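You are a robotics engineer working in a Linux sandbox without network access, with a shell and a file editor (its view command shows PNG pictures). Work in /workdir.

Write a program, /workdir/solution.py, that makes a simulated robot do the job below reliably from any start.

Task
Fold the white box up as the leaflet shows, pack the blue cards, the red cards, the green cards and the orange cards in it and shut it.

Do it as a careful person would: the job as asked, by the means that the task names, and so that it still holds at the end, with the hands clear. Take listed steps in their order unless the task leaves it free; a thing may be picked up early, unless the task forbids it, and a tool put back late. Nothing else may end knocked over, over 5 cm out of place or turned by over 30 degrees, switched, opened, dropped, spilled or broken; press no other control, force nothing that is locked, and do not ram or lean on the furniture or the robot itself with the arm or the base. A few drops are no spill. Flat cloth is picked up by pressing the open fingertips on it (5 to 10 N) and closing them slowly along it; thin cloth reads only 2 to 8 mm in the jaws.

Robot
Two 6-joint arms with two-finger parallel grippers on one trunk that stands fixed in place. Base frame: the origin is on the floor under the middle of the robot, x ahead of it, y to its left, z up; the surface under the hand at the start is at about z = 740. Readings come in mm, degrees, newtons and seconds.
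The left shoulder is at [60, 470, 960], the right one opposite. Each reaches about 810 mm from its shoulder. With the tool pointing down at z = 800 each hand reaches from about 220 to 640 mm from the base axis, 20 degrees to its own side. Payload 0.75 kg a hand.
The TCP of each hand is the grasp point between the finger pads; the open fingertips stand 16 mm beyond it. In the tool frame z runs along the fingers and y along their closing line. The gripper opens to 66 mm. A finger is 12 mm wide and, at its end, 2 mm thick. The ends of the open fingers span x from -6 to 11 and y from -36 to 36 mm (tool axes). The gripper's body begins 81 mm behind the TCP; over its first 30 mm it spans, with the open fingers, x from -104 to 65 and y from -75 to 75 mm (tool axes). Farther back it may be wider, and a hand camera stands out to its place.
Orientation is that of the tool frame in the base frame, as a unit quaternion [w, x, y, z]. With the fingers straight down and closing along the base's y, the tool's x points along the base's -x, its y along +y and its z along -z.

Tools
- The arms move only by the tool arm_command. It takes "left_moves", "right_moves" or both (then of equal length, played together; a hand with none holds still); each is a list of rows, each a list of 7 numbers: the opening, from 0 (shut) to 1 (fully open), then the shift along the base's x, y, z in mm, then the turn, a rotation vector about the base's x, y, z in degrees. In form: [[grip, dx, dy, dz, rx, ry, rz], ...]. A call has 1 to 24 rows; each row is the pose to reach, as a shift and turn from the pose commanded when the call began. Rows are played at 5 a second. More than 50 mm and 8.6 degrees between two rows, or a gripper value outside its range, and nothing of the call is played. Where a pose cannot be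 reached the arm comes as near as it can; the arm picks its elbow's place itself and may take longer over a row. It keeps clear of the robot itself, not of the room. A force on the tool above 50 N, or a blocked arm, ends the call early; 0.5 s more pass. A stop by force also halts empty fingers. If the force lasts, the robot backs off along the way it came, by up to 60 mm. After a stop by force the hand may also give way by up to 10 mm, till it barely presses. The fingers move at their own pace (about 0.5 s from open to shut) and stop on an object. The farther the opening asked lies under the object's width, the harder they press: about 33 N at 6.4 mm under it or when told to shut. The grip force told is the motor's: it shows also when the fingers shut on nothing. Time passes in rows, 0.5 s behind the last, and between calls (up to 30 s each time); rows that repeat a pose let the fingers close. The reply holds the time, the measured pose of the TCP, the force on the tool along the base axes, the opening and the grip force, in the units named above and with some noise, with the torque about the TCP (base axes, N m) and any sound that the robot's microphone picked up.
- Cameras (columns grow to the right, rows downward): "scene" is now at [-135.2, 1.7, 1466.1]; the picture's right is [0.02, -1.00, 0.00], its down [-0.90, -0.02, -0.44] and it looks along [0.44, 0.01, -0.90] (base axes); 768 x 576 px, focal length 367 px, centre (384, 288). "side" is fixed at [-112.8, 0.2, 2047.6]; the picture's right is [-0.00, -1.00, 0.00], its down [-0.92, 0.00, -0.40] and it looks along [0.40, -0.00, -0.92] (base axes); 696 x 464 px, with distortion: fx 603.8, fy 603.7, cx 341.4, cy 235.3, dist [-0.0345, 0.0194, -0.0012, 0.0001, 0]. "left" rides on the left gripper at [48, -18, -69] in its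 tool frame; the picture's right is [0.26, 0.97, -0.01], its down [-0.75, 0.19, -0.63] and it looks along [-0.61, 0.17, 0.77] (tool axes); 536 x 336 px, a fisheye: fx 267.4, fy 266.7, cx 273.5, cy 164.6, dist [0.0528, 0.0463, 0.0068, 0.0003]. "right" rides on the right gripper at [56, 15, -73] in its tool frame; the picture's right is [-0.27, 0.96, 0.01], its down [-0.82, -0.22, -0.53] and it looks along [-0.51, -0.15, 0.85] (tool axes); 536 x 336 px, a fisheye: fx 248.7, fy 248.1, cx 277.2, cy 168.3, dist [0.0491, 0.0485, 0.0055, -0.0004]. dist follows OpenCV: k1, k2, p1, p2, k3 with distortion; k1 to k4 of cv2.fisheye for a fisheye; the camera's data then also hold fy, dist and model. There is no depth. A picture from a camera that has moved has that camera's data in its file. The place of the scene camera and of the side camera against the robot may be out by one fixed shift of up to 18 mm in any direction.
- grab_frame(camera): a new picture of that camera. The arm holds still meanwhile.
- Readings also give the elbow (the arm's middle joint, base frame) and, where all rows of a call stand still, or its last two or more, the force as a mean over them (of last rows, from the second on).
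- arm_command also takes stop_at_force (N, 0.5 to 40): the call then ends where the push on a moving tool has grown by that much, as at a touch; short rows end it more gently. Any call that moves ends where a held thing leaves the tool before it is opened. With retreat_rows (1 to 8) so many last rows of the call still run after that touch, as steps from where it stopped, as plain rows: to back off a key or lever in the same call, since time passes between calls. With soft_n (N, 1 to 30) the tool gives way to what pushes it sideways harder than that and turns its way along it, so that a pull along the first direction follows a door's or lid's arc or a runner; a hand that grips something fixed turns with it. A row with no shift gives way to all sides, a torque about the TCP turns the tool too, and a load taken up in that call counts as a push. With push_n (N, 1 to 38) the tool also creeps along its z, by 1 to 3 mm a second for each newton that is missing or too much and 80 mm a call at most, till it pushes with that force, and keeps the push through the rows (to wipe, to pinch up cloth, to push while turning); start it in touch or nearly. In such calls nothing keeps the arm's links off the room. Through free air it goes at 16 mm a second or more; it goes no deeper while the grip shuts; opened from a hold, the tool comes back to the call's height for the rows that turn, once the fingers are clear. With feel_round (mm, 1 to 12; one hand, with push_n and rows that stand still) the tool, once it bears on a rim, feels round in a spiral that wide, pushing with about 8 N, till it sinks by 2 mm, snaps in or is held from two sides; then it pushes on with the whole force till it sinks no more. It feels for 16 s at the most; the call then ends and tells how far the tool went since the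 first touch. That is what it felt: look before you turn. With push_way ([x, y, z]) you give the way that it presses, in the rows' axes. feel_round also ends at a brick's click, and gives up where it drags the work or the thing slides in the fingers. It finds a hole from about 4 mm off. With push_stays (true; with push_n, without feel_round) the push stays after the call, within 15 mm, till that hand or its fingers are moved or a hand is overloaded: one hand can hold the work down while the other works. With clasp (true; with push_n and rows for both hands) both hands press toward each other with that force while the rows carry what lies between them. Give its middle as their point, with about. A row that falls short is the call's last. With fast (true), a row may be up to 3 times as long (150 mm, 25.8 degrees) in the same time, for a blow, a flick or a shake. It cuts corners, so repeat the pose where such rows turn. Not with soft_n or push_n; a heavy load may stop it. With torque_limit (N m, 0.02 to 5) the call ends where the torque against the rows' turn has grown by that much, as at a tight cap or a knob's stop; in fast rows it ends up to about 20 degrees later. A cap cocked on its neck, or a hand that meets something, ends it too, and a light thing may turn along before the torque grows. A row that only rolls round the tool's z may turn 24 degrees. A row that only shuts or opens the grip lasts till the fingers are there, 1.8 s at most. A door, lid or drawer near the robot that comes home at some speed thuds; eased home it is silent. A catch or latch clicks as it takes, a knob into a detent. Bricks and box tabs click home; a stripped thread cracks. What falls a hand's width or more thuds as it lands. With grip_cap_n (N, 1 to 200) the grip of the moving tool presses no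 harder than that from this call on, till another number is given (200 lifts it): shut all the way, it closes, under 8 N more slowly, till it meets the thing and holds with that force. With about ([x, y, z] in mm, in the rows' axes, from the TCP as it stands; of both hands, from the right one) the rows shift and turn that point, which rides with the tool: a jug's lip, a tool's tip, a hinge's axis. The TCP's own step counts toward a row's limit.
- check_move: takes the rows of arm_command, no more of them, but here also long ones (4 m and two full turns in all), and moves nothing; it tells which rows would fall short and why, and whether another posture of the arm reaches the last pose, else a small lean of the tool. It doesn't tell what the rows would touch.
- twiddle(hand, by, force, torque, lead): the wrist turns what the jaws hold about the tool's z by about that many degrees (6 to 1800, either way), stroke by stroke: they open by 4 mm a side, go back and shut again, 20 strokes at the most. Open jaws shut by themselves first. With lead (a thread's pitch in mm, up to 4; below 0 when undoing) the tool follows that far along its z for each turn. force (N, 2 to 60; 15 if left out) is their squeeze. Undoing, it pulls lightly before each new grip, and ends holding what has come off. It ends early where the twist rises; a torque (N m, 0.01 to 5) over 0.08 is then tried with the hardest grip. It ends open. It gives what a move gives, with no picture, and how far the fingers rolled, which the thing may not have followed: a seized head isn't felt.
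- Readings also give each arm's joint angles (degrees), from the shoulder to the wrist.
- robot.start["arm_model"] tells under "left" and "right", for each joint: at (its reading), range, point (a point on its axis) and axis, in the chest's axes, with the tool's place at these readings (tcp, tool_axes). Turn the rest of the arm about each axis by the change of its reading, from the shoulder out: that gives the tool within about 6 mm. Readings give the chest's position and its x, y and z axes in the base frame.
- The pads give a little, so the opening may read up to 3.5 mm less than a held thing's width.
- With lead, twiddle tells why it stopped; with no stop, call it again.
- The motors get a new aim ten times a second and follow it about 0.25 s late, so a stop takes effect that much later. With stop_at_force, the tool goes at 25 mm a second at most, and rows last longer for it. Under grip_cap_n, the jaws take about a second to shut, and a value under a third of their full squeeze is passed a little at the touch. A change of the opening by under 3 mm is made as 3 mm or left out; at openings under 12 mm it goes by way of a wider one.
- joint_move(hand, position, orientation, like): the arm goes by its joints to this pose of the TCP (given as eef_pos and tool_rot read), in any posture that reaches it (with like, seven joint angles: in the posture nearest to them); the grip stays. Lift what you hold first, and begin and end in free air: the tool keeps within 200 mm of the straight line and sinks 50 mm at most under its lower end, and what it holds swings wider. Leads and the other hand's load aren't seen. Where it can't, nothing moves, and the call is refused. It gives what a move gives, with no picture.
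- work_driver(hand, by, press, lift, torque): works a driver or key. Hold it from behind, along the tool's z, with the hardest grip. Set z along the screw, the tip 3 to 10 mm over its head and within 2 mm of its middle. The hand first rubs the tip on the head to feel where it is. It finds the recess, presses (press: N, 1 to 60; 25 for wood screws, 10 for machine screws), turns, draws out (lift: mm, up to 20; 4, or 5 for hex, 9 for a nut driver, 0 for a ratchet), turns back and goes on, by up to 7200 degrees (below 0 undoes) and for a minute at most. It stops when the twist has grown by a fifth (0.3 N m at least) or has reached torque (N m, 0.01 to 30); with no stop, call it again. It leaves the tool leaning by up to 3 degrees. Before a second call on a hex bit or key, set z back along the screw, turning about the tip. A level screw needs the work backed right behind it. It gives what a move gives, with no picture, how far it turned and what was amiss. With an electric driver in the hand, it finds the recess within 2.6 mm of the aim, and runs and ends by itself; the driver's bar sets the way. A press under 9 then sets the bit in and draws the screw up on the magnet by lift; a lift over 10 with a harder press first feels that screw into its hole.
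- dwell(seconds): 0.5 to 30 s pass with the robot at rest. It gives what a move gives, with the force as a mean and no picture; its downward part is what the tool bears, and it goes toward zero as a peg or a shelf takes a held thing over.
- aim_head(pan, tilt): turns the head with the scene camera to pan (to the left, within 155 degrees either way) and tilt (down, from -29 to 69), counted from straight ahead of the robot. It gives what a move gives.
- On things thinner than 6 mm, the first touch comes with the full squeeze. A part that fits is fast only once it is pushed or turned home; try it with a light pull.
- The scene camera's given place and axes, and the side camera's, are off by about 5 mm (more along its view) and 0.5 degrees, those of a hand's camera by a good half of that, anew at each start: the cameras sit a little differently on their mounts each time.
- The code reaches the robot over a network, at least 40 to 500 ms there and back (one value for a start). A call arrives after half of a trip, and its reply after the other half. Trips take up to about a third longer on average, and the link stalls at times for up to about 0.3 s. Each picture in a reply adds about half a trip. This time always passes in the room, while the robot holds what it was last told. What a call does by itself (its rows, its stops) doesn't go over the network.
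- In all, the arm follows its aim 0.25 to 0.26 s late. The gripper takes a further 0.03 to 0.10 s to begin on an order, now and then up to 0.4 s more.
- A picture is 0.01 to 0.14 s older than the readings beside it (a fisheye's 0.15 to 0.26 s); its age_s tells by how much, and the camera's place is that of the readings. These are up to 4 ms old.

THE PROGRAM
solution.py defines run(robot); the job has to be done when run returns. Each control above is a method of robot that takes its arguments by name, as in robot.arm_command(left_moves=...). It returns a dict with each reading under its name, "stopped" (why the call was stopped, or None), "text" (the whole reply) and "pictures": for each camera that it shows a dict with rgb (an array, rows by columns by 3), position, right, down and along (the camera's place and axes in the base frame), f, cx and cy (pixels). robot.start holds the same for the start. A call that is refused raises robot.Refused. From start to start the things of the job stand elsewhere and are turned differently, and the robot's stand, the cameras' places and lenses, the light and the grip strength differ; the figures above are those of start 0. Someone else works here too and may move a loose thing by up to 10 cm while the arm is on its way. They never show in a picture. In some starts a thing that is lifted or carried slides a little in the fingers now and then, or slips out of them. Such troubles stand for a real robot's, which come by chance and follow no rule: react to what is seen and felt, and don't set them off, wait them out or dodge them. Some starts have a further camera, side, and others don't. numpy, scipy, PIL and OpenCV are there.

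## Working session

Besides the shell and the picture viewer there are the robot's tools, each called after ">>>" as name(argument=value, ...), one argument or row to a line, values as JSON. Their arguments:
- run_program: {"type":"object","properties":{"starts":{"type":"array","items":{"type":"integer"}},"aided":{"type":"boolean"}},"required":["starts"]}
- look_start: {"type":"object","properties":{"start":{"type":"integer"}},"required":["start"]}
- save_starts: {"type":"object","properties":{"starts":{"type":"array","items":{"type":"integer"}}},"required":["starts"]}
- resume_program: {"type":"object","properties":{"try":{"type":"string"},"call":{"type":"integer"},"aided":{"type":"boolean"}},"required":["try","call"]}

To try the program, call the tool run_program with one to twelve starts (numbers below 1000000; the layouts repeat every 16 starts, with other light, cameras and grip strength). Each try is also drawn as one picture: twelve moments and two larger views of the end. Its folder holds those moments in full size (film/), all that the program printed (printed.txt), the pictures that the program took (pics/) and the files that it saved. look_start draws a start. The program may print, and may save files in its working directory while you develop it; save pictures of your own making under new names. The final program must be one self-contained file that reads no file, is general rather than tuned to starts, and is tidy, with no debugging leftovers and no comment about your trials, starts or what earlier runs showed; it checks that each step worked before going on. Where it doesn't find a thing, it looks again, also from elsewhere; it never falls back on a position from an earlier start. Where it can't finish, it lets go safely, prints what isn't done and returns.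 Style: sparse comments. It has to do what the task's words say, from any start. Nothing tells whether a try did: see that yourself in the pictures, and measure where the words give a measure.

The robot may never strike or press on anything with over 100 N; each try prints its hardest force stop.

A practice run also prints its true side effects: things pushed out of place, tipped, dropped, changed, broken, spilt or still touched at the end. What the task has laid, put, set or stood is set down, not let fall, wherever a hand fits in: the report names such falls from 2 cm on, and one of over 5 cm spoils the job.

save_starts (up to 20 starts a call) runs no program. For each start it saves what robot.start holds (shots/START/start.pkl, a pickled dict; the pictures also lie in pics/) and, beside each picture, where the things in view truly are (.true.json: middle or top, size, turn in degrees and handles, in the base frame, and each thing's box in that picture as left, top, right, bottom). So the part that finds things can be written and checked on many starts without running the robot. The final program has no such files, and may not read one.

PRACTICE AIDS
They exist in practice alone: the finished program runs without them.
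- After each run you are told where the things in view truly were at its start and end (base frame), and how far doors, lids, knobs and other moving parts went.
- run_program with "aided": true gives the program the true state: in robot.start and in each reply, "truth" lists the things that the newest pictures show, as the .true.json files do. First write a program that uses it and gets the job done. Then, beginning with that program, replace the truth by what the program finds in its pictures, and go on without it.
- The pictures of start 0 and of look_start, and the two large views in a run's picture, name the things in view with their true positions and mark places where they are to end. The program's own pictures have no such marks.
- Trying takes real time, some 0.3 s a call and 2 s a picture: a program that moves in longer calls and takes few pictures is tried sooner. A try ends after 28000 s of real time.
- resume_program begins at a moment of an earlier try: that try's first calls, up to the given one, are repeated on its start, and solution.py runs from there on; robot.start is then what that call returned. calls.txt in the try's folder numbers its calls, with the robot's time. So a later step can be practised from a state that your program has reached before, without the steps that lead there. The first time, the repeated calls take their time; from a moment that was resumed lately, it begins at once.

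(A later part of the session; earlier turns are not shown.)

```bash
cd /workdir && cat src/e_steps.py
```

```text
# ----------------------------------------------------------------- the job

class Job(Bench):
    # panel: (width, angle to fold to, least angle at rest, place along the crease,
    #         stance of the folding hand, point and stance of the holding hand)
    FLAPS = {
        'far side': (49.2, 140, 55, -55, (6, -24, 90), (-45, -35), (-15, 30, 30)),
        'near side': (49.2, 140, 55, 50, (-6, -20, 90), (66, 66), (0, 32, 30)),
        'far wing': (41.9, 178, 75, 18, (6, 28, -90), (-45, 205), (-15, -30, -30)),
        'near wing': (41.9, 178, 75, 8, (-6, 20, -90), (78, 198), (0, -34, 0)),
        'flap': (41.0, 126, 42, 0, (0, 10, 0), (0, 150), (-5, -30, 0)),
    }
    # ear: (stance of the folding hand, point and stance of the holding hand)
    EARS = {
        'near front ear': ((2, -15, 90), (-88, 50), (0, 22, 90)),
        'near back ear': ((2, 35, -90), (-86, -28), (0, -12, -60)),
        'far front ear': ((0, -25, 90), (92, 50), (-12, 30, 70)),
        'far back ear': ((-12, 38, -90), (92, -25), (-5, -18, -90)),
    }

    def insist(self, what, action, *args, tries=4):
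        for _ in range(tries):
            try:
                action(*args)
                CKPT(self, what)
                return
            except Trouble as trouble:
                print(f'{what}: {trouble}')
                DBG('TROUBLE', what, trouble, TRUTH())
                try:
                    self.let_go()
                except Trouble as trouble:
                    print(f'letting go: {trouble}')
        raise Unfinished(what)

    def steps(self):
        return [('finding the box', self.calibrate),
                ('laying the box ready', self.lay_ready, -75, 30),
                *((f'folding the {name}', self.fold_flap, name)
                  for name in ('far side', 'near side')),
                *((f'folding the {name}', self.fold_ear, name) for name in self.EARS),
                ('raising the front wall', self.raise_front),
                ('locking the inner wall', self.lock_front),
                *((f'folding the {name}', self.fold_flap, name)
                  for name in ('far wing', 'near wing', 'flap')),
                *((f'packing the {colour} cards', self.pack, colour) for colour in HUES),
                ('shutting the lid', self.shut)]

    def lay_ready(self, y=-75, spare=0):
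        edge = np.polyval(self.table_edge, (y + 25) * self.lid_arm.side)
        self.slide_box(np.clip(edge + 108, 415, 426), y, spare)

    def rests_at(self, name):
        self.look([{name: angle} for angle in range(0, 125, 4)])
        return self.box.angles[name]

    # --------------------------------------------- sides, wings and lid flap

    def pry(self, arm, holder, stance, edge, height, squeeze=22):
        """Lifts a panel off the table by its cut edge; edge(h) is that edge at height h."""
        def at(point, force=(0, 0, 0)):
            return self.aim(point, stance, 64, finger, force)

        start, out, _ = edge(0)
        finger = np.sign(attitude(*stance)[:, 1] @ out)
        self.move({arm: self.way(arm, at(start + 7 * out + 10 * UP))})
        self.move({arm: [at(start + 6 * out, -4 * UP), at(start, -6 * UP - 4 * out),
                         at(start, -6 * UP - squeeze * out)],
                   holder: [holder.aim] * 5 + [self.push(holder, (squeeze - 8) * out - 30 * UP)]},
                  step=4)
        SHOW(self, 'in', arm, finger)
        ground, risen, lift = max(-1, self.tip(arm, finger)[2]), 0, 2
        for k in range(14):
            point, along, across = edge(max(0, risen) + 6.5)
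            self.move({arm: [at(point, lift * across - squeeze * along)]}, step=3)
            before, risen = risen, self.tip(arm, finger)[2] - ground
            if risen > height:
                break
            if k == 0 or risen < before + 3:
                lift = min(10, lift + 1.8)
        SHOW(self, 'pried %d %.0f' % (k, lift), arm, finger)
        point, along, _ = edge(height)
        lower = edge(height / 2)[0]
        self.move({arm: [at(point, -3 * along), at(lower + 2 * out), at(lower + 12 * out),
                         at(start + 7 * out, -3 * UP)],
                   holder: [self.push(holder, -28 * UP)]}, step=8)

    def fold_flap(self, name):
        def edge(height):
            return self.spot(name, np.degrees(np.arcsin(min(1, height / width))), width, place)

        def arc(angle, force):
            point, along, across = self.spot(name, angle, width - 13 * (angle >= 80), place)
            return self.aim(point - 10 * UP * (angle < 80), stance,
                            np.interp(angle, (50, 135), (64, 24)), finger,
                            force * (across * min(1, angle / 100 + 0.2) - along * (angle < 50)))

        width, most, least, place, stance, *held = self.FLAPS[name]
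        arm, holder = [self.front_arm, self.lid_arm][::1 if 'side' in name else -1]
        if name in ('near wing', 'flap'):
            self.slide_box(402, -170)
        else:
            self.lay_ready(-75 if 'side' in name else -115)
        start, out, _ = edge(0)
        finger = np.sign(attitude(*stance)[:, 1] @ out)
        self.hold(holder, *held)
        if self.box.angles[name] < 9:
            self.pry(arm, holder, stance, edge, width * sin(28), 26 if name == 'flap' else 22)
        else:
            self.move({arm: self.way(arm, self.aim(start + 7 * out + 3 * UP, stance, 64, finger))})
        self.move({arm: [self.aim(start, stance, 64, finger, -3 * UP - 7 * out),
                         *(arc(a, 5) for a in np.linspace(15, most, 9))]}, step=6)
        SHOW(self, 'folded', arm, finger)
        self.move({arm: [arc(a, 0) for a in np.linspace(most, most / 2 - 12, 6)]}, step=10)
        self.box.angles[name] = most / 2
        self.withdraw(arm, holder)
        expect(self.rests_at(name) > least, 'it did not stay up')

    # ------------------------------------------------------------------ ears

    def fold_ear(self, name):
        """Sweeps an ear round and pinches it flat on its side, so that it springs back square."""
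        def at(angle, depth, gap, side, force=0):
            point, _, across = self.spot(name, angle, 33, 4 * s, depth, **{PANELS[name][0]: side})
            return self.aim((*point[:2], 31), stance, gap, finger, force * across * [1, 1, 0])

        stance, *held = self.EARS[name]
        arm, holder = [self.front_arm, self.lid_arm][::1 if 'front' in name else -1]
        s = ENDS[name.split()[0]]
        finger = -s * np.sign(attitude(*stance)[0, 1])
        self.lay_ready()
        self.hold(holder, *held, force=22)
        self.move({arm: self.way(arm, at(0, -28, 5, 66))})
        self.move({arm: [at(0, -12, 5, 83, 1), at(15, -12, 5, 83, 3), at(40, -12, 20, 83, 2)]}, 8)
        self.move({arm: [at(60, -10, 40, 80, 1.5), at(90, -9, 60, 72, 1.5)]}, step=8)
        self.move({arm: [at(115, -8, 58, 72, 1), at(140, -5, 40, 80)]}, step=8)
        self.move({arm: [at(160, -2, 26, 80), at(172, -1.5, 4, 81)]}, step=5, rest=3)
        SHOW(self, 'pinch', arm, finger)
        self.move({arm: [at(160, -2, 26, 80), at(140, -5, 45, 80), at(115, -8, 58, 72),
                         at(90, -9, 60, 68), at(70, -10, 60, 66)]}, step=8)
        self.box.angles[name] = 90
        self.withdraw(arm, holder)
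        expect(self.rests_at(name) > 70, 'it did not stay in')

    # ------------------------------------------------------------ front wall

    FRONTS = [{'front': front, 'top': top, 'inner': inner}
              for front in (0, 10, 20, 30, 36, 42, 48, 54, 62, 70, 80, 90)
              for top, inner in ((0, 0), (10, 2), (20, 3), (30, 4), (42, 5), (50, 12), (50, 28),
                                 (50, 44), (50, 58), (60, 62), (75, 65), (80, 80), (85, 95))]

    def raise_front(self):
        """Stands the inner wall up as a handle, and draws the front wall up by it."""
        def edge(height):
            a = height / 2.85
            return self.spot('inner', 1.2 * a, 45.5, front=0.5 * a, top=1.2 * a)

        def arc(angle):
            point, along, across = self.spot('top', angle, np.interp(angle, (60, 90), (52, 40)),
                                             front=0)
            t = np.clip((angle - 50) / 40, 0, 1)
            return self.aim(point - 12 * UP, (0, 10 * t - 10, 0), 64 - 44 * t, -1,
                            3 * (across * min(1, angle / 100 + 0.2) - along * (angle < 50)))

        def handle(angle, force=0, gap=0):
            point, _, across = self.spot('front', angle, 49.3, depth=0)
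            lean = 0.12 * angle
            return self.aim(point + [0, 28 * sin(lean), 28 * cos(lean)], (0, lean, 0), gap,
                            force=force * across)

        arm, holder = self.front_arm, self.lid_arm
        self.lay_ready()
        self.hold(holder, (0, 55), (-8, 25, 0))
        if self.box.angles['top'] + 2 * self.box.angles['front'] < 9:
            self.pry(arm, holder, (0, -10, 0), edge, 36, 20)
        else:
            self.move({arm: self.way(arm, self.aim((0, -191, 3), (0, -10, 0), 64, -1))})
        SHOW(self, 'off', arm, -1)
        self.move({arm: [self.aim((0, -183, 0), (0, -10, 0), 64, -1, (0, 5, -3)),
                         *map(arc, range(20, 91, 10))]}, step=6)
        self.move({arm: [handle(0)]}, rest=3)
        SHOW(self, 'grip', arm)
        if arm.gap > 0.7:
            self.move({arm: [handle(a, np.interp(a, (0, 15, 35), (0, 6, 2.5)))
                             for a in (10, 20, 30, 50, 70, 90, 105)]}, step=5)
            SHOW(self, 'carried', arm)
            self.move({arm: [handle(a) for a in (90, 75, 60)]}, step=8)
            self.box.angles.update(front=47, top=32, inner=4)
        self.move({arm: [arm.aim.moved(gap=40)]}, rest=2)
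        self.withdraw(arm, holder, height=115)
        self.look(self.FRONTS)
        expect(self.box.angles['front'] > 32, 'it did not stay up')

    def lock_front(self):
        """Rolls the inner wall over the ears while both sides are kept upright."""
        def roof(angle, u, gap, stance, force, inward=0, ahead=0):
            along = np.array([0, sin(angle), cos(angle)])
            across = np.array([0, cos(angle), -sin(angle)])
            hinge = np.array([u, np.interp(angle, (90, 180), (-82.5, -76)) + ahead, 51])
            return self.aim(hinge + 33 * along - 1.5 * across, stance, gap, 1,
                            force * across - [inward, 0, 0])

        def side(u, gap, finger, force):
            return self.aim((u, 25, 3), (0, 22, 90), gap, finger, -force * UP)

        def wall(height, gap, force=0):
            return self.aim((20, -78.2, height), (0, 0, 0), gap, force=-force * UP)

        arm, holder, corner = self.front_arm, self.lid_arm, (20, -25, 90)
        self.lay_ready(-115)
        self.move({holder: self.way(holder, side(-116, 52, 0, 0).moved(UP * 75), 100)}, step=35)
        self.confirm()
        self.move({holder: [side(-116, 52, 0, 0).moved(UP * 3)],
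                   arm: [self.aim((80, -165, 90), (10, -20, 90), 64, 1),
                         self.aim((80, -140, 62), corner, 64, 1)]})
        self.move({holder: [side(-98, 44, -1, 6), side(-104, 8, -1, 6), side(-106, 0, 0, 6),
                            side(-106, 0, 0, 22)]}, step=4, rest=1)
        SHOW(self, 'side', holder)
        self.locate()
        DBG('located', ERR(self))
        self.move({arm: [self.aim((80, -115, 63), corner, 64, 1),
                         self.aim((80, -88, 74), corner, 64, 1),
                         roof(55, 80, 64, corner, 1.5), roof(68, 80, 64, corner, 2)]}, step=6)
        self.move({arm: [roof(68, 48, 64, corner, 2, 2, 2)]}, step=6, rest=1)
        SHOW(self, 'corner', arm, 1)
        self.move({arm: [roof(88, 48, 64, corner, 4, 2, 2)]}, step=6, rest=1)
        SHOW(self, 'level', arm, 1)
        self.move({arm: [roof(88, 70, 64, corner, 4, 0, 2),
                         roof(88, 76, 64, (10, -25, 45), 4, 0, 2),
                         roof(88, 65, 64, (0, -25, 0), 4), roof(88, 50, 40, (0, -25, 0), 4)]}, 6)
        self.move({arm: [roof(105, 50, 39, (0, -22, 0), 8), roof(120, 45, 37, (0, -18, 0), 9),
                         roof(135, 40, 34, (0, -10, 0), 7)]}, step=5)
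        SHOW(self, 'rolled', arm, 1)
        if self.tip(arm, 1)[2] < 47:
            self.move({arm: [self.aim((20, -84, 6), (0, 0, 0), 36, -1, -3 * UP)]}, step=5)
            for gap in (28, 22, 16, 10):
                self.move({arm: [self.aim((20, -84, 6), (0, 0, 0), gap, -1)]}, step=3, rest=2)
            self.move({arm: [wall(6, 0)]}, step=3, rest=2)
            SHOW(self, 'flat', arm)
        if 5 < arm.gap < 11:
            clicks = self.rig.clicks
            self.move({arm: [wall(6, 14)]}, rest=2)
            self.move({arm: [wall(24, 14)]}, step=6)
            self.move({arm: [wall(24, 0)]}, rest=3)
            for force in (15, 24, 30, 35, 39):
                self.move({arm: [wall(21, 0, force)]}, rest=2)
                SHOW(self, 'push %d' % force, arm)
                if self.rig.clicks >= clicks + 2:
                    break
            self.move({arm: [wall(22, 0)]})
            self.box.angles.update({'front': 90, 'top': 85, 'inner': 95,
                                    'near side': 90, 'far side': 90})
        self.move({arm: [arm.aim.moved(gap=50)], holder: [holder.aim.moved()]}, rest=3)
        self.move({holder: [holder.aim.moved(gap=44)]}, rest=3)
        self.withdraw(arm, holder, height=115)
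        self.look(self.FRONTS, *([{f'{end} side': a} for a in range(62, 95, 4)] for end in ENDS))
        angles = self.box.angles
        expect(angles['front'] > 80 and angles['top'] + angles['inner'] > 155, 'it sprang open')

    # --------------------------------------------------------------- packing

    def pack(self, colour):
        """The packs go in two stacks of two."""
        self.slide_box(400, -25)
        self.find_packs()
        expect(colour in self.packs, 'they are nowhere to be seen')
        below = [apply(inv(self.box.pose), pack.place + UP * pack.size[2])
                 for pack in self.packed.values()]
        if len(below) % 2:
            u = -np.copysign(40, below[-1][0])
        else:
            u = -40 if self.arm_for(self.packs[colour]) is self.lid_arm else 40
        level = max([BOARD] + [top[2] for top in below if top[0] * u > 0])
        goal = frame(apply(self.box.pose, (u, 0, level)), rot(UP * heading(self.box.pose[:, 1])))
        self.carry_pack(colour, goal, 64)
        self.packed[colour] = self.packs.pop(colour)

    # ------------------------------------------------------------------- lid

    def shut(self):
        def by_flap(angle, force=0, gap=0):
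            point, _, across = self.spot('back', angle, 202, depth=0)
            lean = 20 - 0.7 * angle
            return self.aim(point + [0, 20 * sin(lean), 20 * cos(lean)], (0, lean, 0), gap,
                            force=force * across)

        def under(angle, out=0):
            return self.aim(self.spot('back', angle, 202)[0] + [0, out - 4, -22], (0, 40, 0), 0)

        def on_lid(angle, force=1.5):
            point, _, across = self.spot('lid', angle, 105, depth=-3, back=90)
            return self.aim(point, (0, 40 - angle / 9, 0), 0, force=force * across)

        def front(v, z):
            return self.aim((0, v, z), (0, -45, 0), 0)

        arm, helper = self.lid_arm, self.front_arm
        self.look()
        self.slide_box(400, -25)
        stack = max(pack.place[2] + pack.size[2] for pack in self.packed.values())
        self.hold(helper, (-40, -20), (-10, -30, 0), 22, stack - self.box.pose[2, 3])
        self.move({arm: self.way(arm, by_flap(0, gap=44))})
        self.move({arm: [by_flap(0)]}, rest=2)
        expect(arm.gap > 0.7, 'the flap is not between the fingers')
        self.move({arm: [by_flap(a, 1) for a in range(10, 61, 10)]}, step=12)
        SHOW(self, 'raised', arm)
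        self.move({arm: [by_flap(a) for a in (50, 40, 30, 22)]}, step=14)
        self.move({arm: [arm.aim.moved(gap=60)]}, rest=2)
        self.move({arm: self.rise(arm, 130)})
        SHOW(self, 'free', arm)
        self.move({arm: [under(17, 45).moved(80 * UP), under(17, 45)]})
        self.move({arm: [under(a) for a in range(17, 61, 10)]}, step=12)
        self.move({helper: [*self.rise(helper), front(-100, 85), front(-95, 40)]})
        self.move({helper: [front(-85, 40)]}, step=4)
        self.move({arm: [under(70), under(80), under(88), on_lid(-1, 0)]}, step=12)
        self.move({arm: [on_lid(a) for a in (10, 20, 30, 40, 50, 60, 66)]}, step=7)
        SHOW(self, 'ajar', arm)
        self.move({helper: [front(-125, 50), front(-120, 100)]})
        self.move({helper: [front(*self.spot('flap', a, 28, 0, -3, back=90, lid=66)[0][1:])
                            for a in (45, 75, 102)]}, step=8)
        SHOW(self, 'tuck', helper)
        self.move({helper: [front(-67, z) for z in (75, 70, 65, 61, 61, 61)],
                   arm: [on_lid(a) for a in range(70, 81, 2)]}, step=8)
        SHOW(self, 'in', arm)
        self.move({helper: [front(-105, 65)]}, step=10)
        self.move({arm: [on_lid(85), on_lid(90, 3.5)]}, step=4)
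        SHOW(self, 'shut', arm)
        self.box.angles.update(back=90, lid=90, flap=90)
        self.withdraw(arm, helper, height=130)
        self.look([{'back': back, 'lid': lid} for back, lid in (
            (90, 90), (89, 86), (88, 80), (86, 72), (82, 62), (70, 50), (50, 45))])
        expect(self.box.angles['back'] + self.box.angles['lid'] > 174, 'it did not stay shut')


def run(robot):
    job = Job(robot)
    steps = job.steps()
    try:
        while steps:
            job.insist(*steps[0])
            steps.pop(0)
    except Unfinished:
        print('Not done:', ', '.join(step[0] for step in steps))
    try:
        job.park()
    except Trouble as trouble:
        print(f'parking the hands: {trouble}')
```

```bash
cd /workdir && cat dev/hook.py dev/all.py; cat lg m sub.py; cat dev/t7.py; cat dry | head -80; cat smoke | head -60
```

```text
import pickle, base64, zlib, traceback
np.set_printoptions(precision=1, suppress=True, linewidth=220)
_LOG = open('log.txt', 'w')
_S = dict(n=0, truth={}, log=[])
def DBG(*a):
    print(_S['n'], *[round(float(x), 1) if isinstance(x, (float, np.floating)) else x for x in a], file=_LOG, flush=True)
_SHORT = lambda n: n.replace('white box ', '').replace('right ', 'R').replace('left ', 'L').replace('front ear', 'fe').replace('back ear', 'be').replace('lid wing', 'wing').replace(' wall', '').replace('wall ', '').replace('lid flap', 'flap')
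def TRUTH():
    t = _S['truth']
    if 'white box' not in t: return ''
    b = t['white box']
    now = np.r_[b['centre'], b['yaw'], b['tilt']]; moved = abs(now - _LAST.get('@', 0)).max() > 1.5
    if moved: _LAST['@'] = now
    return '| ' + (_I(now) + ' ') * int(moved) + ' '.join('%s=%.0f' % (_SHORT(k), v['now']) for k, v in sorted(t.items()) if 'now' in v and _changed(k, v['now']))
def SHOW(job, tag, arm, finger=0):
    Bi = inv(job.box.pose); tip = TIP + [0, finger * np.sign(np.linalg.det(Bi)) * arm.gap / 2, 0]
    a, b = apply(Bi @ arm.aim.pose, tip), apply(Bi @ arm.pose, tip)
    DBG(tag, _I(b), 'd' + _I(b - a), 'F' + _I(Bi[:3, :3] @ _S['r'][arm.hand + '_ft_force']), 'g%.1f' % arm.gap, TRUTH())
class _Spy:
    def __init__(s, robot): s._r = robot; s.Refused = robot.Refused; s.start = robot.start; s._see(robot.start)
    def _see(s, r):
        if 'truth' in r: _S['truth'].update({x['name']: x for x in r['truth']})
        if 'left_eef_pos' in r: _S['r'] = r
    def __getattr__(s, name):
        f = getattr(s._r, name)
        def g(**kw):
            r = f(**kw); _S['n'] += 1; s._see(r)
            for p in r['pictures'].values(): p['n'] = _S['n']
            _S['log'].append((_S['n'], name, kw, r))
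            ex = [l[:260] for l in r['text'].split('\n') if not l.startswith(('left_', 'right_', 'chest', 'head pan', 'time:', 'left joints', 'right joints', 'taken', 'every row', 'stops so far', 'stopped in'))]
            if ex or r['stopped']: DBG('  !!', (r['stopped'] or '')[:90], ex)
            return r
        return g
_KEEP = []
def KEEP(tag, **kw): _KEEP.append((_S['n'], tag, pickle.loads(pickle.dumps(_pack({**kw, 'truth': _S['truth']}, {})))))
def _pack(o, memo):
    if type(o).__name__ in globals() and type(o) is globals()[type(o).__name__] and hasattr(o, '__dict__'):
        if isinstance(o, _Spy): return ('@spy',)
        if isinstance(o, View): return ('@view', o.data.get('n'), o.pose, o.pivot, o.doubt)
        if id(o) in memo: return ('@ref', id(o))
        memo[id(o)] = 1
        return ('@obj', id(o), type(o).__name__, _pack(o.__dict__, memo))
    if isinstance(o, dict): return {k: _pack(v, memo) for k, v in o.items()}
    if isinstance(o, list): return [_pack(v, memo) for v in o]
    return o
def _unpack(o, memo):
    if isinstance(o, tuple) and o and isinstance(o[0], str) and o[0][0] == '@':
        if o[0] == '@spy': return memo['spy']
        if o[0] == '@ref': return memo[o[1]]
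        if o[0] == '@view':
            if 'pics' not in memo: return None
            v = View(memo['pics'][o[1]]); v.pose, v.pivot, v.doubt = o[2:]; return v
        x = memo[o[1]] = object.__new__(globals()[o[2]]); x.__dict__.update(_unpack(o[3], memo)); return x
    if isinstance(o, dict): return {k: _unpack(v, memo) for k, v in o.items()}
    if isinstance(o, list): return [_unpack(v, memo) for v in o]
    return o
def SLUG(n): return n.replace('folding the ', '').replace('packing the ', '').replace(' cards', '').split(' the ')[0].replace(' ', '')
def CKPT(job, name):
    name = SLUG(name)
    DBG('== CKPT', name, 't=%d' % _S['r']['time'], TRUTH())
    pickle.dump((_S['n'], _pack(job, {})), open('ck_%s.pkl' % name, 'wb'))
def PIC(job, *cams):
    for c in cams: KEEP('pic', view=job.rig.view(c if isinstance(c, str) else c.hand), box=job.box)
    pass
def run(robot):
    spy = _Spy(robot)
    try:
        if RESUME:
            _S['n'], st = pickle.loads(zlib.decompress(base64.b64decode(RESUME[1])))
            job = _unpack(st, {'spy': spy})
        else: job = Job(spy)
        main(job, RESUME and RESUME[0])
    except Exception:
        DBG(' '.join(l.strip() for l in traceback.format_exc().split('\n') if '^^' not in l).replace('File "solution.py",', '')[-500:]); print('EXC')
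    finally:
        pickle.dump((_S['log'], _KEEP), open('log.pkl', 'wb'))
_TN = {'far side': 'right side', 'near side': 'left side', 'front': 'front wall', 'top': 'wall top', 'inner': 'inner wall', 'back': 'back wall', 'lid': 'lid', 'flap': 'lid flap', 'far wing': 'right lid wing', 'near wing': 'left lid wing',
       'far front ear': 'right front ear', 'near front ear': 'left front ear', 'far back ear': 'right back ear', 'near back ear': 'left back ear'}
def TANG(job):
    sw = (lambda n: n) if np.linalg.det(job.box.pose) > 0 else (lambda n: n.replace('right', '#').replace('left', 'right').replace('#', 'left'))
    return {k: _S['truth']['white box ' + sw(v)] for k, v in _TN.items() if 'white box ' + sw(v) in _S['truth']}
def TPOSE(job):
    t = TANG(job); fr = Box(np.diag([1, np.sign(np.linalg.det(job.box.pose)), 1, 1.]), {**job.box.angles, **{k: v['now'] for k, v in t.items()}}).frames()
    ks = [k for k in t if PANELS[k][0] == 'floor' or PANELS[k][0] in t and PANELS[PANELS[k][0]][0] == 'floor' and 'ear' not in k]
    a = np.array([apply(fr[k], crease(k)[0])[:2] for k in ks] + [[0, 0]]); b = np.array([t[k]['pivot'][:2] for k in ks] + [_S['truth']['white box']['centre'][:2]])
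    c = lambda p: (p - p.mean(0)) @ [1, 1j]; yaw = np.degrees(np.angle((c(b) * c(a).conj()).sum())); R = rot(UP * yaw)
    return frame([*(b.mean(0) - R[:2, :2] @ a.mean(0)), 0], R)
def CHEAT(job, cam='scene'):
    PIC(job, cam); now = TPOSE(job)
    if not hasattr(job, '_t0'): job._t0 = inv(now) @ job.box.pose
    job.box = Box(now @ job._t0, {**job.box.angles, **{k: v['now'] for k, v in TANG(job).items()}})
_LAST = {}
def _changed(k, v):
    if abs(_LAST.get(k, 0) - v) < 1.5: return False
    _LAST[k] = v; return True
def _I(v): return '(' + ' '.join('%d' % round(x) for x in v) + ')'
def ERR(job):
    if 'white box' not in _S['truth']: return ' '.join('%s=%d' % (''.join(w[0] for w in k.split()) if ' ' in k else k, v) for k, v in job.box.angles.items() if _changed('v' + k, v / 3))
    T = TPOSE(job); d = np.r_[job.box.pose[:2, 3] - T[:2, 3], 0]
    if not hasattr(job, '_d0'): job._d0 = d
    bad = ['%s%+d' % (''.join(w[0] for w in k.split()) if ' ' in k else k, job.box.angles[k] - v['now']) for k, v in TANG(job).items() if abs(job.box.angles[k] - v['now']) > 6]
    return 'err %.1f %.1f y%.1f ' % (*(d - job._d0)[:2], wrap(heading(job.box.pose[:, 0]) - heading(T[:, 0]))) + ' '.join(bad) + TRUTH()
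def PERR(job, c, p):
    t = _S['truth'].get(c + ' cards')
    if not t: return '%s%s s%.1f' % (c[0], _I([*p.place[:2], heading(p.pose[:, 0])]), p.score)
    size = sorted(t['size']); yaw = t['yaw'] + 90 * (t['size'][1] > t['size'][0])
    return '%s%s s%.1f' % (c[0], _I([*(p.place - job._d0 - t['centre'])[:2], wrap(heading(p.pose[:, 0]) - yaw, 180), p.size[1] - size[1]]), p.score)
def main(job, resumed):
    steps = job.steps(); names = [SLUG(s[0]) for s in steps]
    for s in steps[names.index(resumed) + 1 if resumed else 0:]:
        job.insist(*s, tries=TRIES)
        if SLUG(s[0]) == UNTIL: return
    job.park(); DBG('DONE'); print('DONE')
#!/bin/bash
# ./lg [grep pattern] : logs of the latest run (all starts)
cd /workdir; n=${R:-$(ls runs | tail -1 | cut -d_ -f1)}; for d in runs/${n}*; do echo "## $d $(date +%H:%M)"; grep -E "${1:-.}" $d/log.txt | cut -c1-${W:-260}; done
#!/usr/bin/env python3
# ./m RUN cols width CALLNUM... (pictures by call number from log.pkl; a-b ranges ok) -> pics/a.png
import sys,glob,os,pickle
from PIL import Image, ImageDraw
a=sys.argv[1:]
d=sorted(glob.glob('/workdir/runs/'+('*' if a[0]=='.' else a[0] if '_' in a[0] else a[0]+'_*')))[-1]
cols=int(a[1]); w=int(a[2]); h=w*336//536
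P={n:(c,p['rgb']) for n,_,_,r in pickle.load(open(d+'/log.pkl','rb'))[0] for c,p in r['pictures'].items()}
fs=[]
for x in a[3:]:
    lo,hi=(x.split('-')*2)[:2]; fs+=[n for n in P if int(lo)<=n<=int(hi) and P[n][0] not in os.environ.get('SKIP','')]
fs=fs or [max(P)]
W=Image.new('RGB',(cols*w,((len(fs)+cols-1)//cols)*h))
crop=eval(os.environ.get('CROP','(234,200,534,388)'))
for k,n in enumerate(fs):
    c,im=P[n]; im=Image.fromarray(im)
    if c=='scene': im=im.crop(crop)
    elif c!='side': im=im.rotate(180)
    im=im.resize((w,h),Image.LANCZOS); ImageDraw.Draw(im).text((3,3),f'{n} {c}',fill=(255,255,0))
    W.paste(im,((k%cols)*w,(k//cols)*h))
W.save('/workdir/pics/a.png')
def sub(f,a,b,n=1):
    import glob
    f=glob.glob('/workdir/src/'+f+'*')[0] if '/' not in f else '/workdir/'+f.lstrip('./')
    s=open(f).read(); assert a in s,(f,a); open(f,'w').write(s.replace(a,b,n))
def between(f,a,b,new):
    import glob
    f=glob.glob('/workdir/src/'+f+'*')[0] if '/' not in f else '/workdir/'+f.lstrip('./')
    s=open(f).read(); i=s.index(a); j=s.index(b,i) if b else len(s); open(f,'w').write(s[:i]+new+s[j:])
import sys,glob; sys.path.insert(0,'dev')
import lib
from lib import *
from PIL import Image
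def load(r):
    L,K=pickle.load(open(sorted(glob.glob(f'runs/{r}*'))[0]+'/log.pkl','rb')); R={n:x for n,_,_,x in L}
    P={n:list(x['pictures'].values())[0] for n,x in R.items() if x['pictures']}
    return R,[(n,tag,lib._unpack(k,{'pics':P})) for n,tag,k in K]
def draw(v,box,z,crop=None):
    panel,_,px,nr=outline_in(v,box); o=np.zeros(2,int); im=np.uint8(v.rgb)
    if crop: o=np.int32(v.pixels(apply(box.pose,[0,90,20])))-np.array(crop)//2; im=im[o[1]:o[1]+crop[1],o[0]:o[0]+crop[0]]
    im=cv2.resize(im,None,fx=z,fy=z,interpolation=cv2.INTER_CUBIC); f,sh=find_edges(v,px,nr,3)
    for p,ok,q in zip(px,f,px+nr*sh[:,None]):
        cv2.circle(im,tuple(np.int32((p-o+.5)*z).tolist()),1,(0,0,255),-1)
        if ok: cv2.circle(im,tuple(np.int32((q-o+.5)*z).tolist()),1,(255,0,0),-1)
    return im
if __name__=='__main__':
    R,K=load('032'); K={n:k for n,_,k in K}
    Image.fromarray(draw(K[303]['view'],K[305]['box'],7,(200,130))).save('pics/a.png')
#!/usr/bin/env python3
# kinematic dry run of the dev build: prints calls with tight reach/limits/clearance
import sys,os,pickle,inspect,numpy as np
os.chdir('/tmp'); G={'__name__':'sol'}; exec(compile(open('/workdir/solution.py').read(),'solution.py','exec'),G); globals().update({k:v for k,v in G.items() if k[:2]!='__'})
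from scipy.spatial import cKDTree
def boxpts(x,y,z):
    g=np.array(np.meshgrid(*[np.linspace(a,b,2+int(abs(b-a)/14)) for a,b in (x,y,z)])).reshape(3,-1).T
    return g[((g==g.min(0))|(g==g.max(0))).any(1)]
BODY=np.vstack([boxpts((-30,50),(-68,68),(-111,-81)),boxpts((-35,35),(-36,36),(-235,-111)),boxpts((-104,-30),(-25,25),(-135,-75))])
def cloud(arm,pose,gap):
    f=[[3.2+sx*(5+.21*d),s*(gap/2+t*(2+.45*d)),16-d] for d in range(0,81,10) for s in(1,-1) for sx in(1,-1) for t in(0,1)]
    c=np.array([52,-17*arm.side,-71])+boxpts((-13,13),(-13,13),(-13,13))
    return apply(pose,np.vstack([f,c,BODY]))
NF=72
class R0: start=pickle.load(open('/workdir/shots/0/start.pkl','rb'))
job=Job(R0); rig=job.rig; M=int(os.environ.get('MIRROR',1)); job.box=Box(frame((430,-60*M,742),np.diag([1,M,1.])))
job.lid_arm,job.front_arm=[rig.arms[h] for h in HANDS[::M]]; job.table_edge=(0,float(os.environ.get('EDGE',250)))
rec={h:[] for h in HANDS}; order=Arm.order
def o2(s,aim):
    p=order(s,aim); rec[s.hand].append((aim,p,s.q)); return p
Arm.order=o2
class Fake:
    t=0;n=0;Refused=KeyError
    def arm_command(s,**kw):
        n=max(map(len,rec.values())); s.t+=n*.2+.8; s.n+=1; w=dict(reach=0,lim=999,trunk=999,hands=999,low=999,j5=999,row=0)
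        for h in HANDS:
            if h+'_moves' in kw:
                m=np.diff(np.array([[0]*7]+kw[h+'_moves']),axis=0); w['row']=max(w['row'],norm(m[:,1:4],axis=1).max())
        for k in range(n):
            C=[]
            for h,a in rig.arms.items():
                aim,p,q=rec[h][k] if rec[h] else (a.aim,a.command,a.q); C.append((cloud(a,aim.pose,aim.gap),cloud(a,p,aim.gap)))
                if not rec[h]: continue
                w['reach']=max(w['reach'],*[norm(apply(x,[0,0,-200])-a.points[1]) for x in(p,aim.pose)])
                w['lim']=min(w['lim'],(q-a.limits[:,0])[[0,1,3,4,5]].min(),(a.limits[:,1]-q).min()); w['j5hi']=max(w.get('j5hi',0),q[4]); w['j5']=min(w['j5'],q[4])
                w['trunk']=min(w['trunk'],*[np.maximum(c[:,0]-187,c[:,2]-860).min() for c in C[-1]]); w['low']=min(w['low'],C[-1][0][NF:,2].min()-job.box.pose[2,3])
            w['hands']=min(w['hands'],*[cKDTree(C[0][j]).query(C[1][j])[0].min() for j in(0,1)])
        bad={k:int(v) for k,v in w.items() if {'reach':v>578,'lim':v<8,'trunk':v<10,'hands':v<18,'low':v<30,'j5':v<15,'j5hi':v>118,'row':v>47}[k]}
        if bad or len(sys.argv)>1: print(s.n,[h[0] for h in HANDS if rec[h]],STEP[0],'>'.join('%s:%d'%(f.function,f.lineno-f.frame.f_code.co_firstlineno) for f in inspect.stack()[3:-3][::-1]),bad)
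        for r in rec.values(): r.clear()
        return dict(stopped=None,text='')
    def __getattr__(s,n): return lambda **k:dict(stopped=None,text='')
rig.robot=Fake()
def take(r):
    for a in rig.arms.values(): a.measured=a.q-a.offset; a.gap=a.aim.gap or (54 if any(f.function=='carry_pack' for f in inspect.stack(0)) else 8)
    return r
rig.take=take
for k in 'DBG SHOW CKPT PIC KEEP CHEAT'.split(): G[k]=lambda *a,**k:None
G['DRY']=True; G['ERR']=G['PERR']=lambda *a:''; STEP=['']
G['expect']=lambda c,m:(None if c or 'reach' not in m else print('!!',m))
def look(s,*c): s.withdraw(s.front_arm,s.lid_arm)
def fp(s):
    s.park()
    if not s.packs: s.packs={c:Pack(frame((x,y,742),rot(UP*a)),1) for c,(x,y,a) in zip(HUES,eval(os.environ.get('PACKS','(296,-354,15),(373,264,-36),(515,-391,20),(445,348,-11)')))}
ins=Job.insist
def insist(s,w,*a,**k): STEP[0]=SLUG(w); ins(s,w,*a,**k)
Job.look=look; Job.confirm=Job.locate=lambda s:None; Job.find_packs=fp; Job.inspect=lambda *a:True; Job.insist=insist; job.park(); RESUME=('finding',)
if 'dry_patch' in G: G['dry_patch'](job)
main(job,RESUME[0]); print('dry ok: %d moves, %d s'%(rig.robot.n,rig.robot.t))
#!/usr/bin/env python3
# replays a run's calibration, then runs every step with stale pictures and no checks: catches crashes only
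import sys,os,pickle,numpy as np
os.chdir('/tmp'); G={'__name__':'sol'}; exec(compile(open('/workdir/solution.py').read(),'solution.py','exec'),G)
L=pickle.load(open('/workdir/runs/040_start16/log.pkl','rb'))[0]; P={c:r for _,_,_,r in L for c in r['pictures']}
class R:
    start=pickle.load(open('/workdir/shots/16/start.pkl','rb')); Refused=KeyError; n=0
    def __getattr__(s,name):
        def f(**kw):
            s.n+=1
            if s.n<=len(L) and L[s.n-1][1]==name and L[s.n-1][2].get('camera')==kw.get('camera'): return L[s.n-1][3]
            return P[kw['camera']] if name=='grab_frame' else L[-2][3]
        return f
def ex(c,m):
    if not c and 'reach of' in m: raise G['Trouble'](m)
G['expect']=ex
def sb(s,x,y,*a): s.box=G['Box'](G['frame']((x,y,741)),s.box.angles)
G['Job'].slide_box=sb; ins=G['Job'].insist
def insist(s,*a,**k):
    try: ins(s,*a,tries=1)
    except G['Unfinished']: pass
G['Job'].insist=insist
G['run'](R())
if '_LOG' in G: print(open('/tmp/log.txt').read()[-int(sys.argv[1] if sys.argv[1:] else 500):])
```

```bash
cd /workdir
W=200 R=041_start4 ./lg; W=200 R=041_start16 ./lg
```

```text
## runs/041_start4 00:41
3 survey [430.9  68.4 749. ] -3.6 | (426 64 740 176 0) 
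18 sights left 7 [-0.2  0.8 -0.9]
33 sights right 6 [ 2.4  0.1 -7.5]
34 adjust [-0.3 -6.4 -9.9 -0.4 -0.4 -0.3 -0.1  0.4 -0.9  0.7 -0.3  1.8 -0.1 -0.1 -0.  -0.   0.2 -0.1 -1.1 -0.7  2.  -0.1 -0.1  0.1] [0.6 0.5 0.6 0.8 0.7 0.4]
34 table [  2. 232.] [430.5  62.  739.1] err 0.0 0.0 y0.0 | 
34 == CKPT finding t=52 | 
36 packs b(-2 3 -1 0) s1.8 r(0 -2 -2 0) s1.4 g(1 -2 -1 0) s1.4 o(-4 3 0 0) s1.4
36 grasp orange 0 -20.0 0.0 0
38 inspect 176 o(-2 1 0 0) s1.6
43 down (35 377 9) d(0 -1 1) F(2 -1 2) g66.0 | 
44 shut (35 377 9) d(0 -1 0) F(1 -2 7) g50.2 | 
50 set (38 399 8) d(1 -1 0) F(-2 0 9) g50.2 | 
63 look [98, 98, 90] err -4.3 4.4 y1.2 | (412 79 740 180 0) 
63 == CKPT laying t=95 | 
68 in (154 -59 2) d(-3 -4 0) F(29 2 1) g66.0 | 
78 pried 9 10 (139 -61 30) d(-9 -6 -1) F(25 1 4) g66.0 | (405 79 740 -179 0) Lside=34
80 folded (70 -53 21) d(-9 2 -7) F(10 5 -3) g24.1 | (403 82 740 -178 0) Lside=21
87 look [98, 97, 91] err 0.0 0.5 y-0.2 | 
87 TROUBLE folding the far side it did not stay up | 
99 look [99, 97, 94] err 2.5 -1.3 y-0.5 | (411 76 740 -179 0) 
104 folded (79 -56 31) d(-1 -1 3) F(10 4 2) g24.4 | Lside=135
111 look [98, 98, 94] err 0.3 0.2 y-0.1 | Lside=68
111 == CKPT farside t=189 | 
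116 in (-155 47 0) d(2 -3 -1) F(-23 -9 7) g66.0 | 
122 pried 5 6 (-146 48 28) d(5 -2 1) F(-18 -1 2) g66.0 | (413 75 740 -179 0) Rside=35
124 folded (-83 51 28) d(-2 1 1) F(-6 -5 5) g24.8 | (416 74 740 -179 0) Rside=130
131 look [97, 98, 93] err 0.0 0.3 y-0.1 | (414 74 740 -179 0) Rside=65
131 == CKPT nearside t=231 | 
140 pinch (-106 -46 33) d(-1 0 0) F(-4 -4 2) g3.3 | (437 31 740 159 0) Rfe=-2 Rside=50
145 search -82.5 81.0
147 look [90, 98, 96] err -0.7 1.3 y0.2 | (433 30 740 157 0) Rside=56
147 TROUBLE folding the near front ear it did not stay in | 
151 packs b(-1 4 -1 0) s1.8 r(1 -1 -2 0) s1.4 g(0 -2 -1 0) s1.4 o(-3 3 0 0) s1.5
161 look [98, 98, 95] err -0.0 0.2 y-0.1 | (413 79 740 180 0) 
170 pinch (-88 -77 28) d(17 -31 -4) F(-7 -28 13) g3.3 | (439 34 740 163 0) Rside=47
175 search -64.3 87.4
177 look [94, 98, 96] err 1.8 -10.4 y-6.3 | (431 37 740 160 0) Rside=54
177 TROUBLE folding the near front ear it did not stay in | 
181 packs b(-1 4 -1 0) s1.8 r(1 -2 3 0) s1.4 g(1 -2 -1 0) s1.4 o(-5 1 0 0) s1.4
191 look [98, 98, 92] err -0.0 0.6 y-0.0 | (412 79 740 180 0) 
200 pinch (-88 -77 28) d(16 -31 -4) F(-7 -29 12) g4.6 | (435 32 740 161 0) Rside=46
205 search -67.3 84.2
207 look [91, 98, 96] err 1.5 -11.2 y-6.8 | (429 34 740 159 0) Rside=54
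207 TROUBLE folding the near front ear it did not stay in | 
209 Traceback (most recent call last):  line 1634, in run main(job, RESUME and RESUME[0])  line 1677, in main job.insist(*s, tries=TRIES)  line 1247, in insist raise Unfinished(what) <run_path>.Unfini
## runs/041_start16 00:41
3 survey [ 387.6 -125.   756. ] -13.6 | (396 -119 742 -13 0) 
18 sights right 7 [-2.4 -2.3 -0.9]
33 sights left 7 [ 5.8  1.8 -4. ]
34 adjust [  7.4  10.5 -16.5   0.1  -0.3   0.5   0.4   0.6  -0.8  -2.    2.3  -0.1  -0.1   0.1   0.    1.    0.7  -0.8  -0.1  -0.6   3.    0.4  -0.    0.1] [0.7 0.5 0.5 0.5 0.6 0.3]
34 table [  0. 216.] [ 394.9 -114.5  739.4] err 0.0 0.0 y0.4 | 
34 == CKPT finding t=59 | 
36 packs b(5 1 0 -6) s2.0 r(-4 -1 1 -2) s1.5 g(-2 2 0 -2) s1.6 o(-5 -2 1 -2) s1.6
36 grasp blue 5 15.0 0.0 5
38 inspect 199 b(5 -1 0 0) s1.7
40 down (-40 -253 4) d(-1 -1 -1) F(2 2 2) g66.0 | 
41 shut (-40 -252 3) d(-1 -1 -1) F(2 3 7) g55.8 | 
47 set (-52 -256 4) d(-2 -3 -1) F(-1 -3 13) g55.8 | 
50 grasp red 5 -35.0 0.0 5
52 inspect 183 r(-2 -1 -1 -1) s1.5
57 down (-111 366 7) d(-1 -1 1) F(0 -1 2) g66.0 | 
58 shut (-113 367 6) d(-2 0 0) F(2 -1 2) g55.8 | 
64 set (-174 426 7) d(2 0 0) F(2 0 4) g55.8 | 
77 look [92, 88, 97] err 5.9 11.4 y4.5 | (417 -79 742 -1 0) 
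77 == CKPT laying t=128 | 
82 in (154 -57 1) d(-2 -2 -1) F(21 0 1) g66.1 | 
86 pried 3 4 (147 -60 25) d(-4 -5 -2) F(23 2 2) g66.1 | (415 -80 742 -1 0) Rside=29
88 folded (79 -55 32) d(-1 0 4) F(5 2 3) g23.9 | Rside=133
95 look [98, 86, 97] err 0.4 -0.5 y0.6 | Rside=67
95 == CKPT farside t=169 | 
100 in (-155 48 0) d(1 -2 -1) F(-22 -6 6) g66.0 | 
106 pried 5 4 (-148 51 27) d(1 1 -3) F(-17 1 0) g66.0 | Lside=33
108 folded (-78 49 29) d(2 -1 1) F(-8 -7 7) g24.2 | (417 -80 742 -2 0) Lbe=-4 Lfe=-4 Lside=137
115 look [59, 85, 96] err 0.5 -0.1 y0.4 | Lbe=-1 Lfe=-1 Lside=70
115 == CKPT nearside t=214 | 
124 pinch (-104 -52 31) d(0 -6 -1) F(-6 -11 7) g7.0 | Lbe=-8 Lfe=172 Lside=86
131 look [87, 83, 96] err 0.5 -0.1 y0.3 | (416 -78 742 -1 0) Lbe=-0 Lfe=92 Lside=67
131 == CKPT nearfrontear t=253 | 
140 pinch (-106 51 33) d(-3 5 -1) F(-11 17 8) g7.3 | (417 -81 742 -2 0) Lbe=172 Lfe=87 Lside=82
147 look [92, 80, 93] err 0.3 -0.2 y0.3 | Lbe=92 Lside=67
147 == CKPT nearbackear t=292 | 
156 pinch (113 -55 37) d(10 -10 3) F(8 2 -1) g8.5 | Rbe=-2 Rfe=172 Rside=72
163 look [74, 79, 91] err 0.3 -0.3 y0.4 | Rfe=92 Rside=65
163 == CKPT farfrontear t=330 | 
172 pinch (118 57 44) d(15 11 11) F(4 2 3) g8.2 | Rbe=172 Rfe=90
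179 look [74, 77, 86] err 0.4 -0.4 y0.4 | Rbe=92
179 == CKPT farbackear t=370 | 
184 in (-1 -182 -1) d(-1 2 -1) F(-6 -21 6) g66.0 | 
190 pried 5 4 (-1 -161 42) d(-1 10 2) F(0 -9 1) g65.0 | inner=15 top=40
191 off (-3 -193 -1) d(-3 -3 -1) F(-4 -4 7) g64.0 | inner=0 top=16
193 grip (2 -129 33) d(2 2 4) F(7 5 0) g1.9 | (416 -79 742 -2 0) inner=7 top=81
194 carried (0 -64 79) d(0 -1 3) F(-8 -11 6) g2.0 | front=96 inner=-7 Lfe=105 Rfe=104 top=16
202 look [71, 63, 58] err 1.2 -0.2 y0.2 | front=46 inner=1 Lfe=92 Rfe=92 top=42
202 == CKPT raising t=423 | 
204 packs b(7 0 0 -6) s2.0 r(1 -1 0 -2) s1.5 g(-1 0 0 -2) s1.6 o(-5 -1 1 -2) s1.6
214 look [89, 69, 43] err 0.8 0.2 y0.4 | (416 -119 742 -1 0) 
219 side (-111 24 5) d(-5 -1 1) F(-1 -2 21) g1.8 | (413 -122 742 -1 0) Lbe=84 Lside=90
220 located err -0.2 -0.4 y0.6 ns-23 nbe+8| 
222 corner (54 -55 73) d(7 -5 6) F(10 2 3) g65.5 | front=81 inner=4 Rside=81 top=63
223 level (59 -54 71) d(12 -7 15) F(-4 -10 19) g65.8 | Rfe=95 Rside=76
225 rolled (79 -78 56) d(39 -22 27) F(2 -8 24) g33.6 | (398 -145 742 -14 0) front=47 inner=1 Lside=87 Rfe=92 Rside=92 top=42
231 search -70.3 80.6
233 look [69, 62, 64] err 1.6 -0.0 y0.5 | (404 -143 742 -14 0) Lbe=81 Lside=70 Rside=67
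233 TROUBLE locking the inner wall it sprang open | 
237 packs b(7 0 0 -6) s2.0 r(1 -1 0 -2) s1.5 g(-1 0 0 -2) s1.6 o(-5 -1 1 -2) s1.6
247 look [68, 60, 66] err 0.9 0.0 y0.4 | (414 -118 742 -2 0) 
252 side (-113 24 5) d(-7 -1 0) F(-3 4 23) g1.9 | (410 -119 742 -2 0) Lside=91
253 located err -0.6 -0.1 y0.9 ns-20| 
255 corner (53 -54 71) d(6 -3 4) F(11 2 0) g65.4 | front=82 inner=4 Rside=84 top=64
256 level (52 -49 60) d(5 -1 4) F(-2 -2 7) g65.3 | inner=8 Rfe=95 top=78
258 rolled (60 -55 44) d(20 -1 15) F(3 2 13) g35.8 | front=80 inner=38 Rfe=98 Rside=92
264 flat (38 -78 22) d(18 0 16) F(6 0 7) g17.3 | (408 -123 742 -4 0) front=89 inner=73 Lfe=90 Rfe=90 Rside=89 top=90
270 search -21.5 34.3
272 look [76, 47, 86] err 1.5 0.1 y0.2 | (408 -136 742 -6 0) front=49 inner=40 Lbe=75 Lfe=87 Lside=72 Rfe=87 Rside=67 top=51
272 TROUBLE locking the inner wall it sprang open | 
284 look [76, 44, 76] err 1.0 0.3 y0.2 | (414 -118 742 -1 0) Lside=70
289 side (-113 24 5) d(-7 -1 0) F(-5 6 23) g1.9 | (410 -119 742 -1 0) Lside=91
290 located err -0.2 -0.1 y0.7 ns-19| 
292 corner (52 -53 73) d(5 -3 6) F(10 1 4) g66.0 | Rfe=92 Rside=81
293 level (61 -53 69) d(14 -5 13) F(0 -6 14) g66.0 | Rside=69
295 rolled (83 -73 57) d(43 -19 29) F(9 -4 20) g35.5 | (395 -143 742 -13 0) front=56 Lside=88 Rside=88 top=48
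301 search -72.6 52.5
303 look [67, 62, 72] err 2.5 0.0 y-0.0 top+23 inner+26| (401 -150 742 -16 0) front=49 inner=31 Lfe=89 Lside=70 Rside=67 top=40
303 TROUBLE locking the inner wall it sprang open | 
305 Traceback (most recent call last):  line 1634, in run main(job, RESUME and RESUME[0])  line 1677, in main job.insist(*s, tries=TRIES)  line 1247, in insist raise Unfinished(what) <run_path>.Unfini
```

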